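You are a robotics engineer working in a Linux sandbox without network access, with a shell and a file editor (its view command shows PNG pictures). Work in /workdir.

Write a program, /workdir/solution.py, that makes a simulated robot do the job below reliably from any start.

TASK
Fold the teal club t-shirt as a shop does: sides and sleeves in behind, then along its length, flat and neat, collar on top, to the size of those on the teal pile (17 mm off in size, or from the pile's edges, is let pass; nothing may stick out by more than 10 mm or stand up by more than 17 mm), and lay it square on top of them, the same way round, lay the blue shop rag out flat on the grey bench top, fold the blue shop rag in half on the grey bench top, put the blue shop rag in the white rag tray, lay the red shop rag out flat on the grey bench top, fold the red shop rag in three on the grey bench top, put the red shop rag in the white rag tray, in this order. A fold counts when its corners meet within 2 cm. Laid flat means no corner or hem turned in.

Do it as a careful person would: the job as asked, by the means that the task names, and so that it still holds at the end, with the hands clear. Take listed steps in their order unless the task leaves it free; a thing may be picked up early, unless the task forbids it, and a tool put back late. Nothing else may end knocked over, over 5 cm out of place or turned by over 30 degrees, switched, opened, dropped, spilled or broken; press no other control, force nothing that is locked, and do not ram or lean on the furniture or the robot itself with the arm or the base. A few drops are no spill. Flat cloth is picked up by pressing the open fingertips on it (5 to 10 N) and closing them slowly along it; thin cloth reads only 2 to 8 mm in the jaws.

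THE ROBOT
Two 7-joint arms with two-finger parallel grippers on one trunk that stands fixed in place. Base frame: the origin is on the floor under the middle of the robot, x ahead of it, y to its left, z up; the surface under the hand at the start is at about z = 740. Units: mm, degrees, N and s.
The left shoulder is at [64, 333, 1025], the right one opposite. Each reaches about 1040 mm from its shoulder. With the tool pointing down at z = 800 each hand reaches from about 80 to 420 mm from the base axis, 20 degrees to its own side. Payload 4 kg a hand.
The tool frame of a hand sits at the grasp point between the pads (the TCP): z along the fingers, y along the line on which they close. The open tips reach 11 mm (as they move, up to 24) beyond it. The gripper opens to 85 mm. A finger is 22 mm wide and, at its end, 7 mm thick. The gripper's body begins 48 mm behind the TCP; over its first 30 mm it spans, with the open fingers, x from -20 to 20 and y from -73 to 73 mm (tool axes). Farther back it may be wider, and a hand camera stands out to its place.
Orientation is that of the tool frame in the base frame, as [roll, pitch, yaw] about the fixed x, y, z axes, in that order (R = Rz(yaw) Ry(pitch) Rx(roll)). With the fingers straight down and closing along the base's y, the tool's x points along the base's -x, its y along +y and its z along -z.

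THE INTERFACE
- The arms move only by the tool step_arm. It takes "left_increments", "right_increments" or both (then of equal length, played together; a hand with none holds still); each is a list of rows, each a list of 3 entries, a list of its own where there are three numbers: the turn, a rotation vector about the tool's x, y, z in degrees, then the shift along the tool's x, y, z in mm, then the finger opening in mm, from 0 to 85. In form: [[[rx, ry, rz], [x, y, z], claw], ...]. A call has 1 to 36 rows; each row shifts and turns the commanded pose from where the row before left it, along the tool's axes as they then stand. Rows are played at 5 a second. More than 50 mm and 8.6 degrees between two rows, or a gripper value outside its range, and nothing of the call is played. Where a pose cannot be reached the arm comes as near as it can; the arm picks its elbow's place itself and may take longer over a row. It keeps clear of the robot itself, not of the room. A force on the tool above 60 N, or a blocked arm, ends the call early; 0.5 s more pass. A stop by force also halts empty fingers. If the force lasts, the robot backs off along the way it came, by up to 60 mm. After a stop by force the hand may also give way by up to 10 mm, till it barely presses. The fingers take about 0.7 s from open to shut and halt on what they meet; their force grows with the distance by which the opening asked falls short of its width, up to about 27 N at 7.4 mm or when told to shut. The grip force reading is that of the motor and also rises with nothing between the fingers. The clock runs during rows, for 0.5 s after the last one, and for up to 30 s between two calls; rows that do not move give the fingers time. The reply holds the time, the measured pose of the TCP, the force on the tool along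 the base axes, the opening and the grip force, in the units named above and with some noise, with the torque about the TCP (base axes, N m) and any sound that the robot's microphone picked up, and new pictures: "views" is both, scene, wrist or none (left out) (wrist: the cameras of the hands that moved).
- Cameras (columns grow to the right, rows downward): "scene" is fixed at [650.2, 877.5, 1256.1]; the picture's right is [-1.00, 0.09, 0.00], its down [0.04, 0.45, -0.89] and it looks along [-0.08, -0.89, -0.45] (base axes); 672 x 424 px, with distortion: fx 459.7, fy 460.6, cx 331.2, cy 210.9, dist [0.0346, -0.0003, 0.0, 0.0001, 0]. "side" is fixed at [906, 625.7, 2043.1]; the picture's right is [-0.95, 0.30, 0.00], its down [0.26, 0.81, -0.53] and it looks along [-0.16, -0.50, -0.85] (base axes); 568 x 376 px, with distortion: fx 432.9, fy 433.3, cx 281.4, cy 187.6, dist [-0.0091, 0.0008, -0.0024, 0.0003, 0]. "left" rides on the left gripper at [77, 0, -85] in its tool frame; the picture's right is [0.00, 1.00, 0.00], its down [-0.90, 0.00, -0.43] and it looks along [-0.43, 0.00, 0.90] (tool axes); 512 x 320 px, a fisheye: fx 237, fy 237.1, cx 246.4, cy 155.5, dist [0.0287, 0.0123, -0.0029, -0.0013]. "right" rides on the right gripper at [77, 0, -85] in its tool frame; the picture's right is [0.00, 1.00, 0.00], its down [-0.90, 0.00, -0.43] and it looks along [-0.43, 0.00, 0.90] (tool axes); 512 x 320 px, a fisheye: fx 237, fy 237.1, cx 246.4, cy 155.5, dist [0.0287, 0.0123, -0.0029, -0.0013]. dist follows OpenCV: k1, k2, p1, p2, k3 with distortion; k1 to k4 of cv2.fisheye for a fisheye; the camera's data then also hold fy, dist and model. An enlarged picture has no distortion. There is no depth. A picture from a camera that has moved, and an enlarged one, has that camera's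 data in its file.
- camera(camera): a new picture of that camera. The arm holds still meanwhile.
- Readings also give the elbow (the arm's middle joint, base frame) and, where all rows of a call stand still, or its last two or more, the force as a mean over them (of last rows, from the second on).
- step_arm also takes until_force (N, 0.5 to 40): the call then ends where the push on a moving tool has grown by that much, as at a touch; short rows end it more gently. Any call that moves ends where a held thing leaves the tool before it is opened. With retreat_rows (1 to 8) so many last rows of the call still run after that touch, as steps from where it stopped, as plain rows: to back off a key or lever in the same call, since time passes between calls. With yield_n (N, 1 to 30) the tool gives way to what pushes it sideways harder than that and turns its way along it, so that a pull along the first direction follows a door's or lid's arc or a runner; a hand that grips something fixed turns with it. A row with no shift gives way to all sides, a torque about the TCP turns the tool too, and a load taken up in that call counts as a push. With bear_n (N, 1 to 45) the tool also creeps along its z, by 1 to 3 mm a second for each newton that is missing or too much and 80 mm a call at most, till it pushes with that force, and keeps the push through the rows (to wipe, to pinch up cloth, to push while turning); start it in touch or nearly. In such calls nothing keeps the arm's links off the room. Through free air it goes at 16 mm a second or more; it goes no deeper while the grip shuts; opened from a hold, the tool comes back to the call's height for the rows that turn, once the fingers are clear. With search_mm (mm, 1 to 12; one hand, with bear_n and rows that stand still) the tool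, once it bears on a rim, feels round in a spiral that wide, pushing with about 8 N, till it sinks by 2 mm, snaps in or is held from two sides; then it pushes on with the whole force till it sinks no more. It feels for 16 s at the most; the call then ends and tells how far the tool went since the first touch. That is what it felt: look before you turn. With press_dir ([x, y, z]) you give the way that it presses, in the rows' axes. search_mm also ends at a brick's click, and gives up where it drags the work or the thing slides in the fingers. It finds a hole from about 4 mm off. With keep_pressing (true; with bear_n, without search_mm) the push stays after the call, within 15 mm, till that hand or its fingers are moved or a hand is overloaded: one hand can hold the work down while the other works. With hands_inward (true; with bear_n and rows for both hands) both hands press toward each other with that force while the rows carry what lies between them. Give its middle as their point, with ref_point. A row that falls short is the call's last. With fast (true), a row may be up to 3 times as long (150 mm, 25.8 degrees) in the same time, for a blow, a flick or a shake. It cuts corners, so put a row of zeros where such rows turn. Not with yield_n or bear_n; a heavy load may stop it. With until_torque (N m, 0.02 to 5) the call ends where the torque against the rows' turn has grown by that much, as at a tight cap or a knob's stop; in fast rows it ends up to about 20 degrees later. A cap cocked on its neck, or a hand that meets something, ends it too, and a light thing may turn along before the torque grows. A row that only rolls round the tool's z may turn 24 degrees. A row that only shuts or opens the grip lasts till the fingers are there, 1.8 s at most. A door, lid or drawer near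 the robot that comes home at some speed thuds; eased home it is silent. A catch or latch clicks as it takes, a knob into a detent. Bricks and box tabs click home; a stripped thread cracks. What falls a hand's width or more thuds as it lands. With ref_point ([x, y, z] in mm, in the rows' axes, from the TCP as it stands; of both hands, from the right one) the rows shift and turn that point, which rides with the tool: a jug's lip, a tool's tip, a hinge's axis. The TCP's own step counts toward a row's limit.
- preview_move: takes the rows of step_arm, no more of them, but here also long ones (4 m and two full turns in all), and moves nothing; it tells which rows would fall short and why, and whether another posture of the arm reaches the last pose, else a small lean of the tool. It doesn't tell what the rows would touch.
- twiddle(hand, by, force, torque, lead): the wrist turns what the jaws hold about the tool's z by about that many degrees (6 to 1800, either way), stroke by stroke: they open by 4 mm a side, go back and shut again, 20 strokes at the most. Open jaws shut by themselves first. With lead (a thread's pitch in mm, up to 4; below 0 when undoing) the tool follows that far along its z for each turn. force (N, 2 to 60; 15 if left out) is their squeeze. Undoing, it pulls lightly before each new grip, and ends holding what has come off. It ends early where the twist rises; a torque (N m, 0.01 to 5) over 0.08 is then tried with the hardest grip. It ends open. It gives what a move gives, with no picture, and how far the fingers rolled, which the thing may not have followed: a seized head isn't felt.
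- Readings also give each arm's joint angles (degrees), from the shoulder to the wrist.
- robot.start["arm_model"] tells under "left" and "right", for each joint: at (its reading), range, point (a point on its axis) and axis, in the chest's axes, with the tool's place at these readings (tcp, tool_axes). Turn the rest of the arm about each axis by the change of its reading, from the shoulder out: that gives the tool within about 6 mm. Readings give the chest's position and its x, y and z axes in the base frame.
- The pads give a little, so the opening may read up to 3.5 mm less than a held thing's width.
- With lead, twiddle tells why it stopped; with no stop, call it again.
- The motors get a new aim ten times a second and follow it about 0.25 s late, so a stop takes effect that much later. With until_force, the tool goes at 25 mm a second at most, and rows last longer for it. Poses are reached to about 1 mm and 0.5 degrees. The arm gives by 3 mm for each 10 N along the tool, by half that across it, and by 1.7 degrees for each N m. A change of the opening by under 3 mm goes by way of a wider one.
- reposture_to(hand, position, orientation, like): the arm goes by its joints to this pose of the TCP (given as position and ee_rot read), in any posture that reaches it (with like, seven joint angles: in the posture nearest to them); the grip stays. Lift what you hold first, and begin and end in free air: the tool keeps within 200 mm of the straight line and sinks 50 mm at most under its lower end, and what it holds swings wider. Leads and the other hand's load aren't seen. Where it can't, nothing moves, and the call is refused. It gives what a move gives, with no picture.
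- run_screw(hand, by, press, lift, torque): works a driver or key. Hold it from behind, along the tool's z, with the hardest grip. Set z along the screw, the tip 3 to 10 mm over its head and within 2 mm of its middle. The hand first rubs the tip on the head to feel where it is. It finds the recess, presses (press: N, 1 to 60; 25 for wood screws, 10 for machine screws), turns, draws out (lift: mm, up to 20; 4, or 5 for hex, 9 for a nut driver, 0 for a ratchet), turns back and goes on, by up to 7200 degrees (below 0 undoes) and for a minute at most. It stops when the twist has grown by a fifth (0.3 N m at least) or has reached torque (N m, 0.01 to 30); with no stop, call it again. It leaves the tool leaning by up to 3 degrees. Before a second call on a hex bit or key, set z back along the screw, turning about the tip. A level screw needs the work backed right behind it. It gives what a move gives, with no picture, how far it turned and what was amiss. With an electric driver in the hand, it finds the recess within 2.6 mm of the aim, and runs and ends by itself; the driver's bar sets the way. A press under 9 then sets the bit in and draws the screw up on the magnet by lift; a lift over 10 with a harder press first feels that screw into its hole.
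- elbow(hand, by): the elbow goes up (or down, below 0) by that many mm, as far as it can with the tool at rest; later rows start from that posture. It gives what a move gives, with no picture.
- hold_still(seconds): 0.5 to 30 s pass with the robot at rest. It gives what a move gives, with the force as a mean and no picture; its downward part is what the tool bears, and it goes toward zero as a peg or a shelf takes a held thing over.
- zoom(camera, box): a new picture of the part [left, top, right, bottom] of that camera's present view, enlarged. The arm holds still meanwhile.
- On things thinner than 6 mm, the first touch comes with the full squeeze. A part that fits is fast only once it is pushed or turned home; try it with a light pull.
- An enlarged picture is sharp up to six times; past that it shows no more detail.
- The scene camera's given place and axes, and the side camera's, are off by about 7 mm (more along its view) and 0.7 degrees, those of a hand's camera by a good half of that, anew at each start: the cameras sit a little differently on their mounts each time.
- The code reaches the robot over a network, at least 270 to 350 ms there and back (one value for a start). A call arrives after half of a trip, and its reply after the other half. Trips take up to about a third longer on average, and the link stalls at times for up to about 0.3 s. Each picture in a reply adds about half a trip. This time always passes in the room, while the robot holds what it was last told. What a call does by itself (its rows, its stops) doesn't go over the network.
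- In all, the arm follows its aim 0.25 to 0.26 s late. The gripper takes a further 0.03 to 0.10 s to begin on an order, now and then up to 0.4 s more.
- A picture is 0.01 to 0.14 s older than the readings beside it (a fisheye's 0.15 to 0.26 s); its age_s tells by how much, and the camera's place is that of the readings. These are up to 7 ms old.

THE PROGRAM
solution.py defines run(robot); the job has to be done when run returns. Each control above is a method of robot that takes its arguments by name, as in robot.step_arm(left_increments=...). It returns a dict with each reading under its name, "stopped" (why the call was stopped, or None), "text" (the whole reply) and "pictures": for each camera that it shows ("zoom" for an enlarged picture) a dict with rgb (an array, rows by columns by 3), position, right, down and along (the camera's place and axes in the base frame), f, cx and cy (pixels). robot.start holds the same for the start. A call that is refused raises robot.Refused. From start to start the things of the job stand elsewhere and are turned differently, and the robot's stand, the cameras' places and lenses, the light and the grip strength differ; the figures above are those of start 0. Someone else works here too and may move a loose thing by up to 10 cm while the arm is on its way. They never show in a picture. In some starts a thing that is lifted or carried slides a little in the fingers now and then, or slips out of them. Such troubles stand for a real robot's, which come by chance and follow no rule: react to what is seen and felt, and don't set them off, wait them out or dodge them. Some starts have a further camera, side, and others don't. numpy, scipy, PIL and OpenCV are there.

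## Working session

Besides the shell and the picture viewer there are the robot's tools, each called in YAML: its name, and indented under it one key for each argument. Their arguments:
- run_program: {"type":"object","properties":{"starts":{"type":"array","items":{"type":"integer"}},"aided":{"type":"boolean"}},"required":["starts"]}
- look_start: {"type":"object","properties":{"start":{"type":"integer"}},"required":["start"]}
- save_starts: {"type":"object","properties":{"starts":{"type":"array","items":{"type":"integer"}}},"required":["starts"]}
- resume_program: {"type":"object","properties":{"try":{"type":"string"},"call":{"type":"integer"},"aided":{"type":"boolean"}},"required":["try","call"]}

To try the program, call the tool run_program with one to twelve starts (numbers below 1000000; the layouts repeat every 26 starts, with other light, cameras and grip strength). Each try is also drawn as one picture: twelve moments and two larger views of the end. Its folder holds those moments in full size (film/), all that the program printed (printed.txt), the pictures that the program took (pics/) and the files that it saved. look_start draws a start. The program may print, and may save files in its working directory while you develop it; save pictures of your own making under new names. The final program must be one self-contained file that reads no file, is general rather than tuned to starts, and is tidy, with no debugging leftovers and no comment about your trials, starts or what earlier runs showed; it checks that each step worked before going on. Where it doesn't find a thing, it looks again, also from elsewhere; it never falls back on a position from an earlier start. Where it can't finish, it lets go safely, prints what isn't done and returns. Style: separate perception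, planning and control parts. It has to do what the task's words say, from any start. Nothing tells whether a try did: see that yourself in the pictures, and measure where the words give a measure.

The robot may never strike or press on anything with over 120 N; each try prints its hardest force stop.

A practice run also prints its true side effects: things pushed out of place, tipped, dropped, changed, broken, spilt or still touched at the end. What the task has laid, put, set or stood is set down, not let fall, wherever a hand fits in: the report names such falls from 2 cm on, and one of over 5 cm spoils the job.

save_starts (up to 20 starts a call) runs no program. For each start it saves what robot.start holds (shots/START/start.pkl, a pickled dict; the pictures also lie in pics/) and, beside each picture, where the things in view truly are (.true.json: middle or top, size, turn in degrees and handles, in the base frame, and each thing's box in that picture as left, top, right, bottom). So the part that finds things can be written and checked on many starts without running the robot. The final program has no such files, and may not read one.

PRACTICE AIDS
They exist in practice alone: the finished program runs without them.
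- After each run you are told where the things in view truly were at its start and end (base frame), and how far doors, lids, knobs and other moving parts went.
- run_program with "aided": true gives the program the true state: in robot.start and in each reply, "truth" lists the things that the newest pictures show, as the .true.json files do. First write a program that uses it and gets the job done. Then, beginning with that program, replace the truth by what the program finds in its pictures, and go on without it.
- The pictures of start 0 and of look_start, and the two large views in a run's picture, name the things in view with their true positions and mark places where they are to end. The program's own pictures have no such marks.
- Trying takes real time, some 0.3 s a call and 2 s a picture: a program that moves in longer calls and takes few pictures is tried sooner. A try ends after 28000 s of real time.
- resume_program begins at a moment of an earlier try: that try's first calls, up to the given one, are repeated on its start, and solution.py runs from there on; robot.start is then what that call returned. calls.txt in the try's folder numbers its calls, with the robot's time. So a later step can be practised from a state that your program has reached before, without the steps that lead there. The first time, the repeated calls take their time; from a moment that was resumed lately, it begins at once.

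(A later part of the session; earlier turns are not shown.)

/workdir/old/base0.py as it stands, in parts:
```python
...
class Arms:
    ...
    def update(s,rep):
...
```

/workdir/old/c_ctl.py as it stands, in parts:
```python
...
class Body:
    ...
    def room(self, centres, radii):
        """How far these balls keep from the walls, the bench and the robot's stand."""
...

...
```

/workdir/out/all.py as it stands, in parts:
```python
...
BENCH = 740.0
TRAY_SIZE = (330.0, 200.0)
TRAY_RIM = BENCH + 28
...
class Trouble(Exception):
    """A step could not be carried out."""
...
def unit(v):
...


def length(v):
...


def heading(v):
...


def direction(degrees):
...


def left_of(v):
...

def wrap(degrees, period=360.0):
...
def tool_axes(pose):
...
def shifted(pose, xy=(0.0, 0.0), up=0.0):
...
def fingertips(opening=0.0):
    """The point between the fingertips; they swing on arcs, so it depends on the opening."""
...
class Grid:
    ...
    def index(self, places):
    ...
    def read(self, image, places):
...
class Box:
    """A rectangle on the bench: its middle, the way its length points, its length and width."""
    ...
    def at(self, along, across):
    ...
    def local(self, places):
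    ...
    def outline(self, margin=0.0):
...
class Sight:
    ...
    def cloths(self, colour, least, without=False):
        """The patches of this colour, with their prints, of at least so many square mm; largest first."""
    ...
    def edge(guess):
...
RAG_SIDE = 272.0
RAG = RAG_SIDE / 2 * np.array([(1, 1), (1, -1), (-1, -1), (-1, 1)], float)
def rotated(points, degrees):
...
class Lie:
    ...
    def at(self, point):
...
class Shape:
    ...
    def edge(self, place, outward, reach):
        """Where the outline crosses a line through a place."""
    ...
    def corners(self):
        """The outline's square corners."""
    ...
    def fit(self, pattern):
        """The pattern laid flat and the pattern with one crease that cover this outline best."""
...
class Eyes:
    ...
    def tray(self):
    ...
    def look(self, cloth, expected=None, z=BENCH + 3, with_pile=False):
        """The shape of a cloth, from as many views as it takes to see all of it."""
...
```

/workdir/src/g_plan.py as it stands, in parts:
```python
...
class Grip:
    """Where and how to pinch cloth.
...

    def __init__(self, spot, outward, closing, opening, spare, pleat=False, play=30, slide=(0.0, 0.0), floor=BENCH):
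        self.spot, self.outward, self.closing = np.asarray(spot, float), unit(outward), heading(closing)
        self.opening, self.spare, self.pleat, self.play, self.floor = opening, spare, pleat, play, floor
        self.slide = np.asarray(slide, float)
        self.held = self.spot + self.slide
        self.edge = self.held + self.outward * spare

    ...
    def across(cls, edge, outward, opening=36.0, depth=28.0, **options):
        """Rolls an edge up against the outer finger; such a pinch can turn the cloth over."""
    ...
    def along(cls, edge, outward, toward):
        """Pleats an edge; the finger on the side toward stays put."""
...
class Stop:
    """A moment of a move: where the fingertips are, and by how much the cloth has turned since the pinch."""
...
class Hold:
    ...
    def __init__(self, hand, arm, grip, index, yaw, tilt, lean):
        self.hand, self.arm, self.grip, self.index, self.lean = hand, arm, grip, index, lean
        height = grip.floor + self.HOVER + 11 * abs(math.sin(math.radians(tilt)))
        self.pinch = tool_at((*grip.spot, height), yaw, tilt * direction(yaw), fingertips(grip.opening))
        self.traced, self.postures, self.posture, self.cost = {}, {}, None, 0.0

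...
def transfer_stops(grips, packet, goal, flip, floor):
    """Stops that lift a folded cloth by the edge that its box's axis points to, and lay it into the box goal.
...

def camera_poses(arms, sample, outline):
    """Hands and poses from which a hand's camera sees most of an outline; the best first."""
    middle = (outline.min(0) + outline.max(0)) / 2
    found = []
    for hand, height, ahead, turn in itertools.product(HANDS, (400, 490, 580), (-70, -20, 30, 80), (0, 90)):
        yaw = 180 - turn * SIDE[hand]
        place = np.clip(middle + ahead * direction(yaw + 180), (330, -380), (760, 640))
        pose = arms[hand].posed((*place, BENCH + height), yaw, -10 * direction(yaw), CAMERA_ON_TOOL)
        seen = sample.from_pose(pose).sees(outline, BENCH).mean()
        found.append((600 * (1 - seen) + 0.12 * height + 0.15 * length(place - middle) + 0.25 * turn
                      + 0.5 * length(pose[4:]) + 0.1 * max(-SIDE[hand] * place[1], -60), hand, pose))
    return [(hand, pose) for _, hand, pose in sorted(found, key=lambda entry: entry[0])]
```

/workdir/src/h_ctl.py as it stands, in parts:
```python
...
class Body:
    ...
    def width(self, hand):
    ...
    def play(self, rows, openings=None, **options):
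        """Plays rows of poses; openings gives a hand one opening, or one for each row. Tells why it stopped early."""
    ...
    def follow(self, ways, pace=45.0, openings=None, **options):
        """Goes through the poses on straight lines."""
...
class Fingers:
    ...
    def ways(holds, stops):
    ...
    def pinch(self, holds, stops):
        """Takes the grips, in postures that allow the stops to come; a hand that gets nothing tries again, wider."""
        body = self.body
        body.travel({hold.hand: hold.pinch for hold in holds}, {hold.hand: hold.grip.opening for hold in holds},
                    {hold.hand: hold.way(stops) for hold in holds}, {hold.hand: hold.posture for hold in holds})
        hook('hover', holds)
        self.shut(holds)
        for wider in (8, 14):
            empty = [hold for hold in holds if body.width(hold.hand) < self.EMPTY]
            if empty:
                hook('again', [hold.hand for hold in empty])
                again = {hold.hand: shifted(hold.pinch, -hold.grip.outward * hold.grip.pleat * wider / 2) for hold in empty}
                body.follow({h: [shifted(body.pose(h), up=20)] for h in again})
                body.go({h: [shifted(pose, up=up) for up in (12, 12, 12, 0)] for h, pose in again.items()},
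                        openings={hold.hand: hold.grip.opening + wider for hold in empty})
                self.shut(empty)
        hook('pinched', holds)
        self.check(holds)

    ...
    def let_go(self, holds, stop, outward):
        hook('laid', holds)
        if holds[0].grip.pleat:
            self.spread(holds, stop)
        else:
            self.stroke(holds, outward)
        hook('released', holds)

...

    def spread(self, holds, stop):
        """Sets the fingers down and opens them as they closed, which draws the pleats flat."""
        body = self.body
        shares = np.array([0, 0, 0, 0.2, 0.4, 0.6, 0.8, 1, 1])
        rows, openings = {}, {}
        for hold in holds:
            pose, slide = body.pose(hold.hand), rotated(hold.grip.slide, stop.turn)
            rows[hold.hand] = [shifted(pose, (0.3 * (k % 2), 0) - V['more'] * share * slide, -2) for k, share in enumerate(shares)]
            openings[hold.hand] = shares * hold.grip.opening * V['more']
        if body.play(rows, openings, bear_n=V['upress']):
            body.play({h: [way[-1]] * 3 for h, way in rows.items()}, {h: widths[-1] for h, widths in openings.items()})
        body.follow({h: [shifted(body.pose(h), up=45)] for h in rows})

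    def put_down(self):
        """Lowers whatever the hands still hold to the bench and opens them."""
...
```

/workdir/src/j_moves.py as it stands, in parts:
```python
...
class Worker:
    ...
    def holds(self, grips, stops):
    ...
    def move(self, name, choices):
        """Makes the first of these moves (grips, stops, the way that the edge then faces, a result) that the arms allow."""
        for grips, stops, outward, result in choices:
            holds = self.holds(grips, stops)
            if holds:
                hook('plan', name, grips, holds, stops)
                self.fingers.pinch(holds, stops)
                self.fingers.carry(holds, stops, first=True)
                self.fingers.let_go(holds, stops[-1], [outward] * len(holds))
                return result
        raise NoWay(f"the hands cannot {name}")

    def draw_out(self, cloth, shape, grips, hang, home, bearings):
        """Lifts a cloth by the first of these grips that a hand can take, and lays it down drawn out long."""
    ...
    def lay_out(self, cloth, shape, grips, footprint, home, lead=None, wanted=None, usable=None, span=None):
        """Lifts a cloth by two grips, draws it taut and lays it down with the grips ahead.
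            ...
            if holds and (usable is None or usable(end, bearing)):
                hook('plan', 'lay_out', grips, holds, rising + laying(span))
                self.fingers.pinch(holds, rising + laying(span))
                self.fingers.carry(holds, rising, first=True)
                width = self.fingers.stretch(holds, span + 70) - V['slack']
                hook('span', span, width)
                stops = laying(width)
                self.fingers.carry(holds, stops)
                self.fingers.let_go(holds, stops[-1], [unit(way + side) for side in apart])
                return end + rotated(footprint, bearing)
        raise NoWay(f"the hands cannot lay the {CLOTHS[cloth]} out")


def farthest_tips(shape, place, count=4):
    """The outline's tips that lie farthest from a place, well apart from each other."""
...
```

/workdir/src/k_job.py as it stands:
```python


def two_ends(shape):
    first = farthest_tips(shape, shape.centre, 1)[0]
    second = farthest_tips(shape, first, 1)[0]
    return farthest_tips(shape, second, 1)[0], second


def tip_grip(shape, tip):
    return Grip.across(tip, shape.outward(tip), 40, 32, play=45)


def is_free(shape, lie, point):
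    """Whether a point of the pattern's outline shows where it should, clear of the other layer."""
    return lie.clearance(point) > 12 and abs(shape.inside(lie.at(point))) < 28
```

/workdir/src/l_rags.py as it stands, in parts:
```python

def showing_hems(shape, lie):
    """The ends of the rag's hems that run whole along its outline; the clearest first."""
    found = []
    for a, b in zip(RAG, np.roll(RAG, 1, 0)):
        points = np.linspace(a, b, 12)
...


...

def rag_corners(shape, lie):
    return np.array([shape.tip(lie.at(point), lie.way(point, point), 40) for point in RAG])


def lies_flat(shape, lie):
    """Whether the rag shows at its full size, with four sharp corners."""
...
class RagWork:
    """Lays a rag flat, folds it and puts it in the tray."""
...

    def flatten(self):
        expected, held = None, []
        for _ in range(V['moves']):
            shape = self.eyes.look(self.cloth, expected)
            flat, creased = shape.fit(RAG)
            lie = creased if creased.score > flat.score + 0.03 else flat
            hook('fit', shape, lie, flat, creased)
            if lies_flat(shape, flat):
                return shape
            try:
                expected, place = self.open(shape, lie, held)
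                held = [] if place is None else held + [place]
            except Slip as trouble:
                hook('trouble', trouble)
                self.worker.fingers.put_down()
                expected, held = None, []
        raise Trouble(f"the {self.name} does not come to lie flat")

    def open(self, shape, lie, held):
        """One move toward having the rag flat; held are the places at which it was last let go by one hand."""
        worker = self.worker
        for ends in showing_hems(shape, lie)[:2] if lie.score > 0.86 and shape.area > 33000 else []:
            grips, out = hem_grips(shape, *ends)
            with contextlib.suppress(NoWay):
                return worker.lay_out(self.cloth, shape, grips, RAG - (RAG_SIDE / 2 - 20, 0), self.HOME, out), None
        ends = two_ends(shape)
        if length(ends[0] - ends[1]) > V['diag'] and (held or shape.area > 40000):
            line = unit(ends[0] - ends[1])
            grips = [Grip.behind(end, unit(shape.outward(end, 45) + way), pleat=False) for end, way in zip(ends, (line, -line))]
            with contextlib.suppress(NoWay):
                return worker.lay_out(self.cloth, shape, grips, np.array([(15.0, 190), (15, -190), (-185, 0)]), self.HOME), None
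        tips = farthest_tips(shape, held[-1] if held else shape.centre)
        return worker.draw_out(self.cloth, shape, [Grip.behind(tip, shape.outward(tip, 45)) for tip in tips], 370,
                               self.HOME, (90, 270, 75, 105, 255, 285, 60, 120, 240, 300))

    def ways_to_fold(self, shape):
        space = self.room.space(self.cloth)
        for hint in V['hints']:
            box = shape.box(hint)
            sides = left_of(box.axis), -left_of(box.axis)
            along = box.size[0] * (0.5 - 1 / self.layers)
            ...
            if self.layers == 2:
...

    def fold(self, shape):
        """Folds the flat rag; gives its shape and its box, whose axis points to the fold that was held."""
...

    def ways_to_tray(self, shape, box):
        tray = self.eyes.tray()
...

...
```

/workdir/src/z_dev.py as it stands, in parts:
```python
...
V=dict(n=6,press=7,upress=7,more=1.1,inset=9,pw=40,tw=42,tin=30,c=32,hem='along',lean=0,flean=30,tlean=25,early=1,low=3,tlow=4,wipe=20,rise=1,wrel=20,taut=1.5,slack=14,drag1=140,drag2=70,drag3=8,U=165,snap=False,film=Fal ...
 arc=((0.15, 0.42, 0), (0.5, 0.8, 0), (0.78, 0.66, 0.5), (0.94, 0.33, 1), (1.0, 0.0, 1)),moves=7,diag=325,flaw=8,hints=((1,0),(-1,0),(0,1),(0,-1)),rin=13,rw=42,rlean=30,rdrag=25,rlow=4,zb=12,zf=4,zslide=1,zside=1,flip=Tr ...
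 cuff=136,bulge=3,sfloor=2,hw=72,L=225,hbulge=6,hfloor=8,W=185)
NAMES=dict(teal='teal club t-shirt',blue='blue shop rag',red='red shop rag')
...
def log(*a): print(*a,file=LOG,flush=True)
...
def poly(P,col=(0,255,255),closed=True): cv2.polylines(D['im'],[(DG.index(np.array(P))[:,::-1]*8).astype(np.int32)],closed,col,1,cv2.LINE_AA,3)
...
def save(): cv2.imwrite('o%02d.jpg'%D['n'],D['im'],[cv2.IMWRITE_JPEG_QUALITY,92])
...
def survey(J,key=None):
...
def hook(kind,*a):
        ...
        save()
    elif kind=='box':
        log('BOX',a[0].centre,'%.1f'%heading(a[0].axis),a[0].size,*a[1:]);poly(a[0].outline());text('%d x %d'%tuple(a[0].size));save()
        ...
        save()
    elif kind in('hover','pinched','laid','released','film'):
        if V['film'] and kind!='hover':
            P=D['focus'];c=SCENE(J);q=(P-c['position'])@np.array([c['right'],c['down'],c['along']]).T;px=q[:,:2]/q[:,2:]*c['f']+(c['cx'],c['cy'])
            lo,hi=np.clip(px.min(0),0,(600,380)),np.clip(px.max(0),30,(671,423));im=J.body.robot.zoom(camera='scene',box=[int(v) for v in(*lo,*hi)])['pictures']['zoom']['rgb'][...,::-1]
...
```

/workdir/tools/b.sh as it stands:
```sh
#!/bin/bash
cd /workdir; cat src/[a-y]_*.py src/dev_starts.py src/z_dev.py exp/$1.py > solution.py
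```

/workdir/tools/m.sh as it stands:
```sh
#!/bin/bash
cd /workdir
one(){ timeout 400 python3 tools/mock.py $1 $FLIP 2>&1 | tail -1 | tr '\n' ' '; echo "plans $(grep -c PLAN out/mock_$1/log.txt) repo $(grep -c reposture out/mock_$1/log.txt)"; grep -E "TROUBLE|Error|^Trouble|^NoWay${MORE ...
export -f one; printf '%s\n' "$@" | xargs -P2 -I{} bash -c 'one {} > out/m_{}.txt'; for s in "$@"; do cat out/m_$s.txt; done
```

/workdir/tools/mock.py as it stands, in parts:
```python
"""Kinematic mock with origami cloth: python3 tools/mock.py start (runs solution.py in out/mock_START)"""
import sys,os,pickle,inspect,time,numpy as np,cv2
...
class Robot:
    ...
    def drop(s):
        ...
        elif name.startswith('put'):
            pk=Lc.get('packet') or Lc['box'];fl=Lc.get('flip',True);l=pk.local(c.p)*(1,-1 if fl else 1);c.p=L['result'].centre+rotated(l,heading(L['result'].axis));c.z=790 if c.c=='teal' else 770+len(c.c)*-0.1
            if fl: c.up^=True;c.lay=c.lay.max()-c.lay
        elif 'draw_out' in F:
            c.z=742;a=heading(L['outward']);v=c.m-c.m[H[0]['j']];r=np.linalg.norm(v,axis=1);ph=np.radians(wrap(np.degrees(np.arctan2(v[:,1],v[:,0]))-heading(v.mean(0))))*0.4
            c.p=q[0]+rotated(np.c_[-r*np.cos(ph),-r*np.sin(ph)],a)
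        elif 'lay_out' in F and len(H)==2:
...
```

View /workdir/out/c.png

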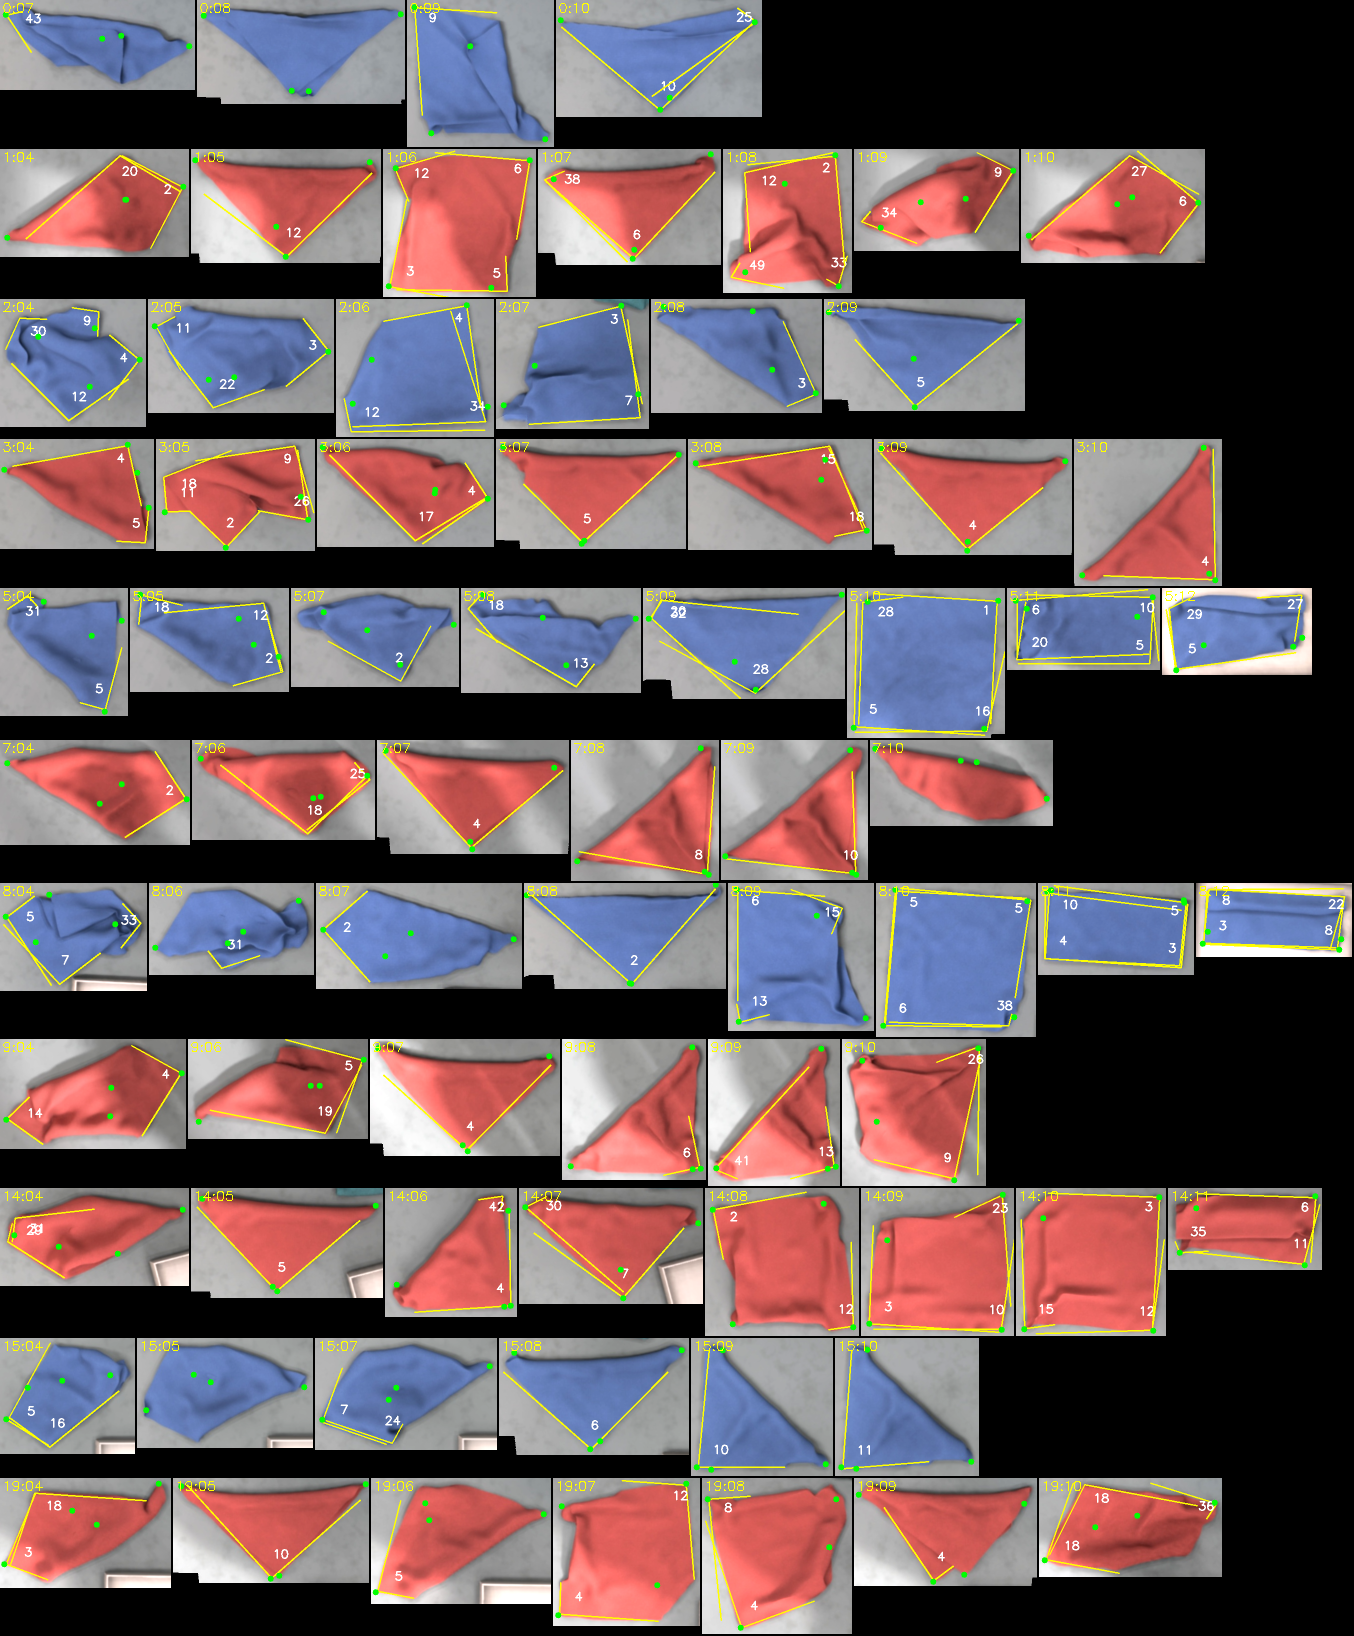

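```bash
cd /workdir; python3 - <<'E'
def sub(p,a,b):
    s=open(p).read();assert a in s,(p,a);open(p,'w').write(s.replace(a,b))
sub('src/g_plan.py','''pleat=False, play=30, slide=(0.0, 0.0), floor=BENCH):
''','''pleat=False, play=30, slide=(0.0, 0.0), floor=BENCH, dip=0.0):
        self.dip = dip
''')
sub('src/g_plan.py','''yaw, tilt * direction(yaw), fingertips(grip.opening))''','''yaw, tilt * direction(yaw) - grip.dip * grip.outward, fingertips(grip.opening))''')
sub('src/g_plan.py','''def camera_poses(''','''def stretcher_stops(grips, packet, goal, floor):
    """Stops that carry a folded cloth by its two ends, and lay it into the box goal."""
    turn = wrap(heading(goal.axis) - heading(packet.axis))
    held = np.array([grip.held for grip in grips])
    middle = held.mean(0)
    ahead = packet.local(middle)[0]
    hang, drag = ahead + packet.size[0] / 2, 2 * ahead
    end = goal.at(*packet.local(middle))
    high = TRAY_RIM + hang + 30
    stops = [Stop(held, BENCH + 0.5 * hang, pace=15)]
    for share in np.linspace(0, 1, 2 + int(abs(turn) / 30)):
        stops.append(Stop(middle + (end - drag * goal.axis - middle) * share + rotated(held - middle, share * turn), high, share * turn, pace=25))
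    apart = rotated(held - middle, turn)
    return stops + [Stop(end + apart - back * drag * goal.axis, floor + V['tlow'] + up * hang, turn, pace=15)
                    for back, up in ((1, 1), (0.6, 0.66), (0.2, 0.3), (0, 0))]


def camera_poses(''')
sub('src/h_ctl.py','''            empty = [hold for hold in holds if body.width(hold.hand) < self.EMPTY]
            if empty:
                hook('again', [hold.hand for hold in empty])''','''            empty = [hold for hold in holds if body.width(hold.hand) < (V['weak'] if wider == 8 else self.EMPTY)]
            if empty:
                hook('again', [(hold.hand, body.width(hold.hand)) for hold in empty])''')
sub('src/h_ctl.py','''        if holds[0].grip.pleat:
            self.spread(holds, stop)
        else:''','''        if V['rel'] == 'unroll':
            self.unroll(holds, stop, outward)
        elif holds[0].grip.pleat:
            self.spread(holds, stop)
        else:''')
sub('src/h_ctl.py','''    def spread(self, holds, stop):''','''    def unroll(self, holds, stop, outward):
        """Sets the fingers down, draws the cloth back with the inner one till its edge lies flat, and forward again."""
        body = self.body
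        rows, openings = {}, {}
        for hold, way in zip(holds, outward):
            pose, out = body.pose(hold.hand), rotated(hold.grip.outward, stop.turn)
            jaws = unit(tool_axes(pose)[:2, 1])
            jaws *= np.sign(jaws @ out)
            back, wide = -V['uback'] * out, V['uw']
            path = [(np.array([0.3 * (k % 2), 0]), 0) for k in range(3)] + [(back * k / 5, wide * k / 5) for k in range(1, 6)]
            path += [(back + (V['uforth'] * way - back) * k / 5, wide) for k in range(6)]
            rows[hold.hand] = [shifted(pose, inner + jaws * opening / 2, -2) for inner, opening in path]
            openings[hold.hand] = np.array([opening for _, opening in path], float)
        if body.play(rows, openings, bear_n=V['kpress']):
            body.play({h: [body.pose(h)] * 3 for h in rows}, dict.fromkeys(rows, V['uw']))
        body.follow({h: [shifted(body.pose(h), up=45)] for h in rows})

    def spread(self, holds, stop):''')
sub('src/j_moves.py','''stops[-1], [outward] * len(holds))''','''stops[-1], np.broadcast_to(outward, (len(holds), 2)))''')
sub('src/j_moves.py','''[unit(way + side) for side in apart])''','''[unit(way + V['uside'] * side) for side in apart])''')
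sub('src/k_job.py','''40, 32, play=45)''','''V['tipw'], V['tipd'], play=45)''')
s=open('src/l_rags.py').read()
a=s.index('def showing_hems');b=s.index('def rag_corners')
s=s[:a]+'''def showing_hems(shape):
    """The pairs of square corners that are the two ends of one hem; the clearest first."""
    found = []
    for a, b in itertools.combinations(shape.corners(), 2):
        line, span = unit(b.tip - a.tip), length(b.tip - a.tip)
        out = left_of(line) * np.sign(left_of(line) @ a.outward)
        askew = max(abs(wrap(heading(a.outward) - heading(out - line))), abs(wrap(heading(b.outward) - heading(out + line))))
        if RAG_SIDE - 40 < span < RAG_SIDE + 16 and askew < 24 and max(a.flaw, b.flaw) < 24:
            found.append((a.flaw + b.flaw + 0.5 * askew + 0.4 * abs(span - RAG_SIDE) + 0.1 * abs(wrap(heading(out), 180)), a, b, out))
    return [entry[1:] for entry in sorted(found, key=lambda entry: entry[0])]


def corner_grip(shape, corner, out):
    """A grip at a square corner, one of whose sides faces out."""
    toward = min(corner.ways, key=lambda way: abs(way @ out))
    if V['hem'] == 'square':
        return Grip.across(shape.edge(corner.tip + V['sc'] * toward, out, 15), out, V['hw'], V['hd'], play=20)
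    if V['hem'] == 'diag':
        return Grip.across(corner.tip, corner.outward, V['hw'], V['hd'] + 4, play=20)
    return Grip.along(shape.edge(corner.tip + toward * V['c'], out, 20), out, toward)


def hem_grip(shape, corner, side, distance):
    """A grip on one of a corner's sides."""
    way = corner.ways[side]
    out = left_of(way) * np.sign(left_of(way) @ corner.outward)
    return Grip.across(shape.edge(corner.tip + distance * way, out, 20), out, V['hw'], V['hd'], play=30)


'''+s[b:]
a=s.index('    def flatten');b=s.index('    def ways_to_fold')
s=s[:a]+'''    def flatten(self):
        expected, done = None, []
        for _ in range(V['moves']):
            shape = self.eyes.look(self.cloth, expected)
            hook('corners', shape)
            flat = shape.area > 60000 and lies_flat(shape, shape.fit(RAG)[0])
            hook('flat', flat)
            if V['next'](shape, flat, done):
                return shape
            try:
                expected, move = self.open(shape, done)
            except Slip as trouble:
                hook('trouble', trouble)
                self.worker.fingers.put_down()
                expected, move = None, ("slip", None)
            done.append((*move, shape.area))
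        raise Trouble(f"the {self.name} does not come to lie flat")

    def open(self, shape, done):
        """One move toward having the rag flat; done holds the moves so far: their kind, the place held and the area before."""
        worker, kinds = self.worker, [move[0] for move in done]
        stuck = kinds[-1:] == ["hem"] and shape.area < 45000
        footprint = RAG - (RAG_SIDE / 2 - 20, 0)
        V['rel'] = V['hrel']
        for a, b, out in [] if stuck else showing_hems(shape)[:2]:
            with contextlib.suppress(NoWay):
                hook('kind', 'hem', V['var'])
                return worker.lay_out(self.cloth, shape, [corner_grip(shape, c, out) for c in (a, b)], footprint, self.HOME, out), ("hem", None)
        sides = [(corner, side) for corner in shape.corners() if corner.flaw < 14 for side in (0, 1)]
        sides.sort(key=lambda entry: 3 * entry[0].flaw - entry[0].runs[entry[1]])
        for corner, side in sides[:3] if shape.area > 45000 and kinds[-2:] != ["part"] * 2 else []:
            if corner.runs[side] > 160:
                far = hem_grip(shape, corner, side, min(corner.runs[side] - 16, 250))
                with contextlib.suppress(NoWay):
                    hook('kind', 'part', V['var'])
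                    return worker.lay_out(self.cloth, shape, [corner_grip(shape, corner, far.outward), far], footprint, self.HOME, far.outward), ("part", None)
        V['rel'] = 'stroke'
        for corner, side in sides[:4] if kinds[-1:] != ["slant"] else []:
            tip = farthest_tips(shape, corner.tip, 1)[0]
            if corner.runs[side] > 80 and length(tip - corner.tip) > 300:
                grips = [hem_grip(shape, corner, side, min(corner.runs[side] - 20, V['offd'])), tip_grip(shape, tip)]
                with contextlib.suppress(NoWay):
                    hook('kind', 'slant', corner.runs[side])
                    return worker.lay_out(self.cloth, shape, grips, np.array([(15.0, 170), (15, -170), (-90, -200), (-230, 0), (-90, 200)]), self.HOME), ("slant", None)
        held = done[-1][1] if kinds[-1:] == ["draw"] else None
        tips = farthest_tips(shape, shape.centre if held is None else held)
        if held is None:
            tips = [corner.tip for corner in shape.corners() if corner.flaw < 10 and min(corner.runs) < 180] + tips
        hook('kind', 'draw')
        expected, place = worker.draw_out(self.cloth, shape, [tip_grip(shape, tip) for tip in tips], 370,
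                                          self.HOME, (90, 270, 75, 105, 255, 285, 60, 120, 240, 300))
        return expected, ("draw", place)

'''+s[b:]
a=s.index('    def ways_to_tray')
s=s[:a]+'''    def ways_to_tray(self, shape, box, tray, floor):
        if self.layers == 3:
            box = Box(box.centre, -box.axis, box.size)
        for way in sorted((left_of(tray.axis), -left_of(tray.axis)), key=lambda way: -way @ box.axis):
            if V['carry'] == 'edge':
                goal = Box(tray.centre - V['back'] * way, way, box.size)
                grips = [Grip.across(shape.edge(box.at(box.size[0] / 2, across), box.axis, 25), box.axis, V['cw'], V['cd'], play=15,
                                     dip=V['dip'], slide=-V['cslide'] * V['cw'] / 2 * box.axis) for across in (V['cs'], -V['cs'])]
                yield grips, transfer_stops(grips, box, goal, False, floor), way, goal
            else:
                goal, sides = Box(tray.centre, way, box.size), (left_of(box.axis), -left_of(box.axis))
                grips = [Grip.across(shape.edge(box.at(V['toff'], 0) + side * box.size[1] / 2, side, 25), side, V['cw'], V['cd'], play=10,
                                     dip=V['dip'], slide=-V['cw'] / 2 * side) for side in sides]
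                yield grips, stretcher_stops(grips, box, goal, floor), (left_of(way), -left_of(way)), goal

    def put_away(self, shape, box, tray=None):
        floor = BENCH + (0 if tray else 4)
        goal = self.worker.move(f"put the {self.name} in the tray", self.ways_to_tray(shape, box, tray or self.eyes.tray(), floor))
        shape = self.eyes.look(self.cloth, goal.outline(), z=floor + 4)
        box = shape.box(goal.axis * (-1 if self.layers == 3 else 1))
        hook('box', box)
        return shape, box
'''
open('src/l_rags.py','w').write(s)
sub('src/z_dev.py',''' cuff=136,bulge=3,sfloor=2,hw=72,''',''' weak=1.85,rel='stroke',hrel='unroll',uback=40,uw=44,uforth=12,uside=1,kpress=5,tipw=44,tipd=35,sc=14,hw=44,hd=34,offd=120,var='',next=lambda shape,flat,done:flat,carry='edge',dip=0,cslide=0,toff=0,
 cuff=136,bulge=3,sfloor=2,hemw=72,''')
sub('src/z_dev.py','''    elif kind=='box':''','''    elif kind=='corners':
        for c in a[0].corners():
            poly([c.tip+c.ways[0]*c.runs[0],c.tip,c.tip+c.ways[1]*c.runs[1]],closed=False)
        log('CORNERS',*['%s %.0f %s'%(c.tip.round(),c.flaw,np.round(c.runs)) for c in a[0].corners()]);save()
    elif kind=='box':''')
sub('src/z_dev.py','''    elif kind in('hover','pinched','laid','released','film'):
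''','''    elif kind in('hover','pinched','laid','released','film'):
        if kind in('pinched','laid'): log(kind.upper(),*[J.body.width(h.hand) for h in a[0]])
''')
E
cat > exp/e18.py <<'E'
def main(J,start):
    J.eyes.survey()
    sh=J.eyes.look('teal')
    J.draw_out('teal',sh,[tip_grip(sh,t) for t in farthest_tips(sh,sh.centre)],400,np.array([900.,30.]),(90,270));J.room.cloths['teal']=J.eyes.look('teal',np.array([[750,-200],[950,200],[750,200.]]))
    base=dict(hem='square',hrel='unroll',uback=40,uforth=12,uside=1.2,hw=44,hd=34,kpress=5)
    FL=dict(sq=dict(),dg=dict(hem='diag',uside=2),al=dict(hem='along',hrel='spread',c=28,inset=12),sq55=dict(uback=55),dg55=dict(hem='diag',uback=55,uside=2),sqp3=dict(uback=30,kpress=3,hd=30,hw=40))
    k=[0,1,2,3,5,7,8,9,11,14,15,19].index(start) if start is not None else 0
    c,n=(('blue',2),('red',3))[k%2];k//=2
    def nxt(shape,flat,done):
        i=sum(m[0] in('hem','part') for m in done);name=list(FL)[(i+k)%6];V.update(base);V.update(FL[name],var=name)
        return flat and i>=6
    W=RagWork(J,c,n);V.update(next=nxt,moves=14)
    E=dict(carry='edge',cw=44,cd=34,cs=85,dip=0,cslide=0,tlean=0,rel='unroll',uback=40,uforth=8,kpress=5,drag3=8,back=6)
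    S=dict(E,carry='ends',dip=3,toff=0,uforth=0)
    T=[(E,dict(S,dip=0)),(S,E),(dict(E,cw=36,cd=24,cslide=1,dip=3,uback=28),dict(S,dip=6)),(dict(S,dip=5,toff=-25 if n==2 else 0),dict(E,cslide=1,dip=3)),(dict(E,cs=110,cslide=0.5,dip=2),S),(dict(S,cw=40,cd=28,dip=2,uback=30),dict(E,cs=110,uback=30))][k]
    log('VAR',c,*[{a:b for a,b in t.items() if E[a]!=b} for t in T])
    try:
        try: shape=W.flatten()
        except Trouble as e:
            log('TROUBLE',e);J.fingers.put_down();shape=J.eyes.look(c)
            if shape.area<64000: return
        V.update(rel='stroke',zb=(12,20,28)[k%3]);shape,box=W.fold(shape)
        V.update(T[0]);shape,box=W.put_away(shape,box,Box((480,20),(0,1),TRAY_SIZE))
        V.update(T[1]);W.put_away(shape,box)
    except Trouble as e: log('TROUBLE',e);J.fingers.put_down()
E
cat > tools/sum.sh <<'E'
#!/bin/bash
r=$1;shift;for s in "$@"; do echo -n "$s: "; f=/workdir/runs/${r}_start$s/log.txt; [ $r = m ] && f=/workdir/out/mock_$s/log.txt; grep -v '^  #' $f | awk '/^VAR/{printf "\n   %s\n     ",substr($0,5)} /^LOOK/{printf "%d:%d ",$2,$7/1000;k=""} /^FLAT True/{printf "FLAT "} /^KIND/{k=$2; if($2=="hem"||$2=="part")k=k"-"$3} /^PLAN/{printf "%s ",k?k:$2} /^AGAIN/{printf "+ "} /^TROUBLE/{printf "![%s] ",substr($0,9,46)} /^Traceback/{printf "CRASH "}'; echo; done
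E
tools/b.sh e18; tools/m.sh 0 1 2 3; tools/sum.sh m 0 1 2 3
```

```text
start 0 sim 48 s, real 5 s plans 1 repo 0
KeyError: 'toff'
start 1 sim 51 s, real 5 s plans 1 repo 2
KeyError: 'toff'
start 2 sim 51 s, real 5 s plans 1 repo 2
KeyError: 'toff'
start 3 sim 47 s, real 5 s plans 1 repo 0
KeyError: 'toff'
0: 1:25 draw 2:57 CRASH 
1: 1:25 draw 2:57 CRASH 
2: 1:25 draw 2:57 CRASH 
3: 1:25 draw 2:57 CRASH 
```

```bash
cd /workdir; sed -i 's/if E\[a\]!=b/if E.get(a)!=b/' exp/e18.py; tools/b.sh e18; tools/m.sh 0 1 2 3 8 14 19 5; tools/sum.sh m 0 1 2 3 8 14 19 5
```

```text
start 0 sim 378 s, real 18 s plans 15 repo 2
TROUBLE the blue rag does not come to lie flat
start 1 sim 399 s, real 18 s plans 15 repo 2
TROUBLE the red rag does not come to lie flat
start 2 sim 377 s, real 18 s plans 15 repo 2
TROUBLE the blue rag does not come to lie flat
start 3 sim 396 s, real 18 s plans 15 repo 14
TROUBLE the red rag does not come to lie flat
start 8 sim 366 s, real 18 s plans 15 repo 0
TROUBLE the blue rag does not come to lie flat
start 14 sim 378 s, real 19 s plans 15 repo 2
TROUBLE the red rag does not come to lie flat
start 19 sim 382 s, real 18 s plans 15 repo 2
TROUBLE the red rag does not come to lie flat
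start 5 sim 378 s, real 17 s plans 15 repo 2
TROUBLE the blue rag does not come to lie flat
0: 1:25 draw 2:57 
   blue {} {'carry': 'ends', 'uforth': 0, 'toff': 0}
     3:13 draw 4:30 draw 5:30 draw 6:30 draw 7:30 draw 8:30 draw 9:30 draw 10:30 draw 11:30 draw 12:30 draw 13:30 draw 14:30 draw 15:30 draw 16:30 draw ![the blue rag does not come to lie flat] 17:30 
1: 1:25 draw 2:57 
   red {} {'carry': 'ends', 'uforth': 0, 'toff': 0}
     3:13 draw 4:30 draw 5:30 draw 6:30 draw 7:30 draw 8:30 draw 9:30 draw 10:30 draw 11:30 draw 12:30 draw 13:30 draw 14:30 draw 15:30 draw 16:30 draw ![the red rag does not come to lie flat] 17:30 
2: 1:25 draw 2:57 
   blue {'carry': 'ends', 'dip': 3, 'uforth': 0, 'toff': 0} {}
     3:13 draw 4:30 draw 5:30 draw 6:30 draw 7:30 draw 8:30 draw 9:30 draw 10:30 draw 11:30 draw 12:30 draw 13:30 draw 14:30 draw 15:30 draw 16:30 draw ![the blue rag does not come to lie flat] 17:30 
3: 1:25 draw 2:57 
   red {'carry': 'ends', 'dip': 3, 'uforth': 0, 'toff': 0} {}
     3:13 draw 4:30 draw 5:30 draw 6:30 draw 7:30 draw 8:30 draw 9:30 draw 10:30 draw 11:30 draw 12:30 draw 13:30 draw 14:30 draw 15:30 draw 16:30 draw ![the red rag does not come to lie flat] 17:30 
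8: 1:25 draw 2:57 
   blue {'carry': 'ends', 'dip': 5, 'uforth': 0, 'toff': -25} {'dip': 3, 'cslide': 1}
     3:13 draw 4:30 draw 5:30 draw 6:30 draw 7:30 draw 8:30 draw 9:30 draw 10:30 draw 11:30 draw 12:30 draw 13:30 draw 14:30 draw 15:30 draw 16:30 draw ![the blue rag does not come to lie flat] 17:30 
14: 1:25 draw 2:57 
   red {'cs': 110, 'dip': 2, 'cslide': 0.5} {'carry': 'ends', 'dip': 3, 'uforth': 0, 'toff': 0}
     3:13 draw 4:30 draw 5:30 draw 6:30 draw 7:30 draw 8:30 draw 9:30 draw 10:30 draw 11:30 draw 12:30 draw 13:30 draw 14:30 draw 15:30 draw 16:30 draw ![the red rag does not come to lie flat] 17:30 
19: 1:25 draw 2:57 
   red {'carry': 'ends', 'cw': 40, 'cd': 28, 'dip': 2, 'uback': 30, 'uforth': 0, 'toff': 0} {'cs': 110, 'uback': 30}
     3:13 draw 4:30 draw 5:30 draw 6:30 draw 7:30 draw 8:30 draw 9:30 draw 10:30 draw 11:30 draw 12:30 draw 13:30 draw 14:30 draw 15:30 draw 16:30 draw ![the red rag does not come to lie flat] 17:30 
5: 1:25 draw 2:57 
   blue {'cw': 36, 'cd': 24, 'dip': 3, 'cslide': 1, 'uback': 28} {'carry': 'ends', 'dip': 6, 'uforth': 0, 'toff': 0}
     3:13 draw 4:30 draw 5:30 draw 6:30 draw 7:30 draw 8:30 draw 9:30 draw 10:30 draw 11:30 draw 12:30 draw 13:30 draw 14:30 draw 15:30 draw 16:30 draw ![the blue rag does not come to lie flat] 17:30 
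```

```bash
cd /workdir; python3 - <<'E'
p='tools/mock.py';s=open(p).read()
s=s.replace('''-heading(v.mean(0))))*0.4
''','''-heading(v.mean(0))));ph=ph*0.4 if c.c=='teal' else np.arcsin(np.sin(ph/0.33*np.pi/2))*0.33/(np.pi/2)
''')
s=s.replace("fl=Lc.get('flip',True);","fl=c.c=='teal';")
open(p,'w').write(s)
E
tools/m.sh 0 1 2 3 8 14 19 5; tools/sum.sh m 0 1 2 3 8 14 19 5
```

```text
start 0 sim 374 s, real 16 s plans 12 repo 2
start 1 sim 372 s, real 15 s plans 12 repo 4
start 2 sim 383 s, real 15 s plans 12 repo 8
start 3 sim 370 s, real 15 s plans 12 repo 2
start 8 sim 341 s, real 15 s plans 11 repo 2
TROUBLE the hands cannot put the blue rag in the tray
start 14 sim 371 s, real 15 s plans 12 repo 4
start 19 sim 371 s, real 15 s plans 12 repo 2
start 5 sim 377 s, real 15 s plans 12 repo 2
0: 1:25 draw 2:57 
   blue {} {'carry': 'ends', 'uforth': 0, 'toff': 0}
     3:13 draw 4:32 slant 5:48 hem-sq 6:73 FLAT hem-dg 7:74 FLAT hem-al 8:74 FLAT hem-sq55 9:74 FLAT hem-dg55 10:73 FLAT hem-sqp3 11:74 FLAT fold 12:37 put 13:43 put 14:41 
1: 1:25 draw 2:57 
   red {} {'carry': 'ends', 'uforth': 0, 'toff': 0}
     3:13 draw 4:32 slant 5:51 hem-sq 6:74 FLAT hem-dg 7:74 FLAT hem-al 8:73 FLAT hem-sq55 9:74 FLAT hem-dg55 10:74 FLAT hem-sqp3 11:74 FLAT fold 12:25 put 13:28 put 14:28 
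2: 1:25 draw 2:57 
   blue {'carry': 'ends', 'dip': 3, 'uforth': 0, 'toff': 0} {}
     3:13 draw 4:32 slant 5:47 hem-dg 6:74 FLAT hem-al 7:74 FLAT hem-sq55 8:74 FLAT hem-dg55 9:74 FLAT hem-sqp3 10:74 FLAT hem-sq 11:74 FLAT fold 12:36 put 13:43 put 14:41 
3: 1:25 draw 2:57 
   red {'carry': 'ends', 'dip': 3, 'uforth': 0, 'toff': 0} {}
     3:13 draw 4:32 slant 5:51 hem-dg 6:74 FLAT hem-al 7:74 FLAT hem-sq55 8:74 FLAT hem-dg55 9:74 FLAT hem-sqp3 10:73 FLAT hem-sq 11:74 FLAT fold 12:25 put 13:28 put 14:28 
8: 1:25 draw 2:57 
   blue {'carry': 'ends', 'dip': 5, 'uforth': 0, 'toff': -25} {'dip': 3, 'cslide': 1}
     3:13 draw 4:32 slant 5:50 hem-sq55 6:74 FLAT hem-dg55 7:73 FLAT hem-sqp3 8:74 FLAT hem-sq 9:74 FLAT hem-dg 10:74 FLAT hem-al 11:74 FLAT fold 12:36 put 13:43 ![the hands cannot put the blue rag in the tray] 
14: 1:25 draw 2:57 
   red {'cs': 110, 'dip': 2, 'cslide': 0.5} {'carry': 'ends', 'dip': 3, 'uforth': 0, 'toff': 0}
     3:13 draw 4:32 slant 5:48 hem-dg55 6:74 FLAT hem-sqp3 7:74 FLAT hem-sq 8:74 FLAT hem-dg 9:74 FLAT hem-al 10:74 FLAT hem-sq55 11:74 FLAT fold 12:25 put 13:28 put 14:28 
19: 1:25 draw 2:57 
   red {'carry': 'ends', 'cw': 40, 'cd': 28, 'dip': 2, 'uback': 30, 'uforth': 0, 'toff': 0} {'cs': 110, 'uback': 30}
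     3:13 draw 4:32 slant 5:49 hem-sqp3 6:74 FLAT hem-sq 7:74 FLAT hem-dg 8:74 FLAT hem-al 9:74 FLAT hem-sq55 10:74 FLAT hem-dg55 11:74 FLAT fold 12:25 put 13:28 put 14:28 
5: 1:25 draw 2:57 
   blue {'cw': 36, 'cd': 24, 'dip': 3, 'cslide': 1, 'uback': 28} {'carry': 'ends', 'dip': 6, 'uforth': 0, 'toff': 0}
     3:13 draw 4:32 slant 5:47 hem-al 6:74 FLAT hem-sq55 7:74 FLAT hem-dg55 8:74 FLAT hem-sqp3 9:73 FLAT hem-sq 10:74 FLAT hem-dg 11:74 FLAT fold 12:37 put 13:43 put 14:42 
```

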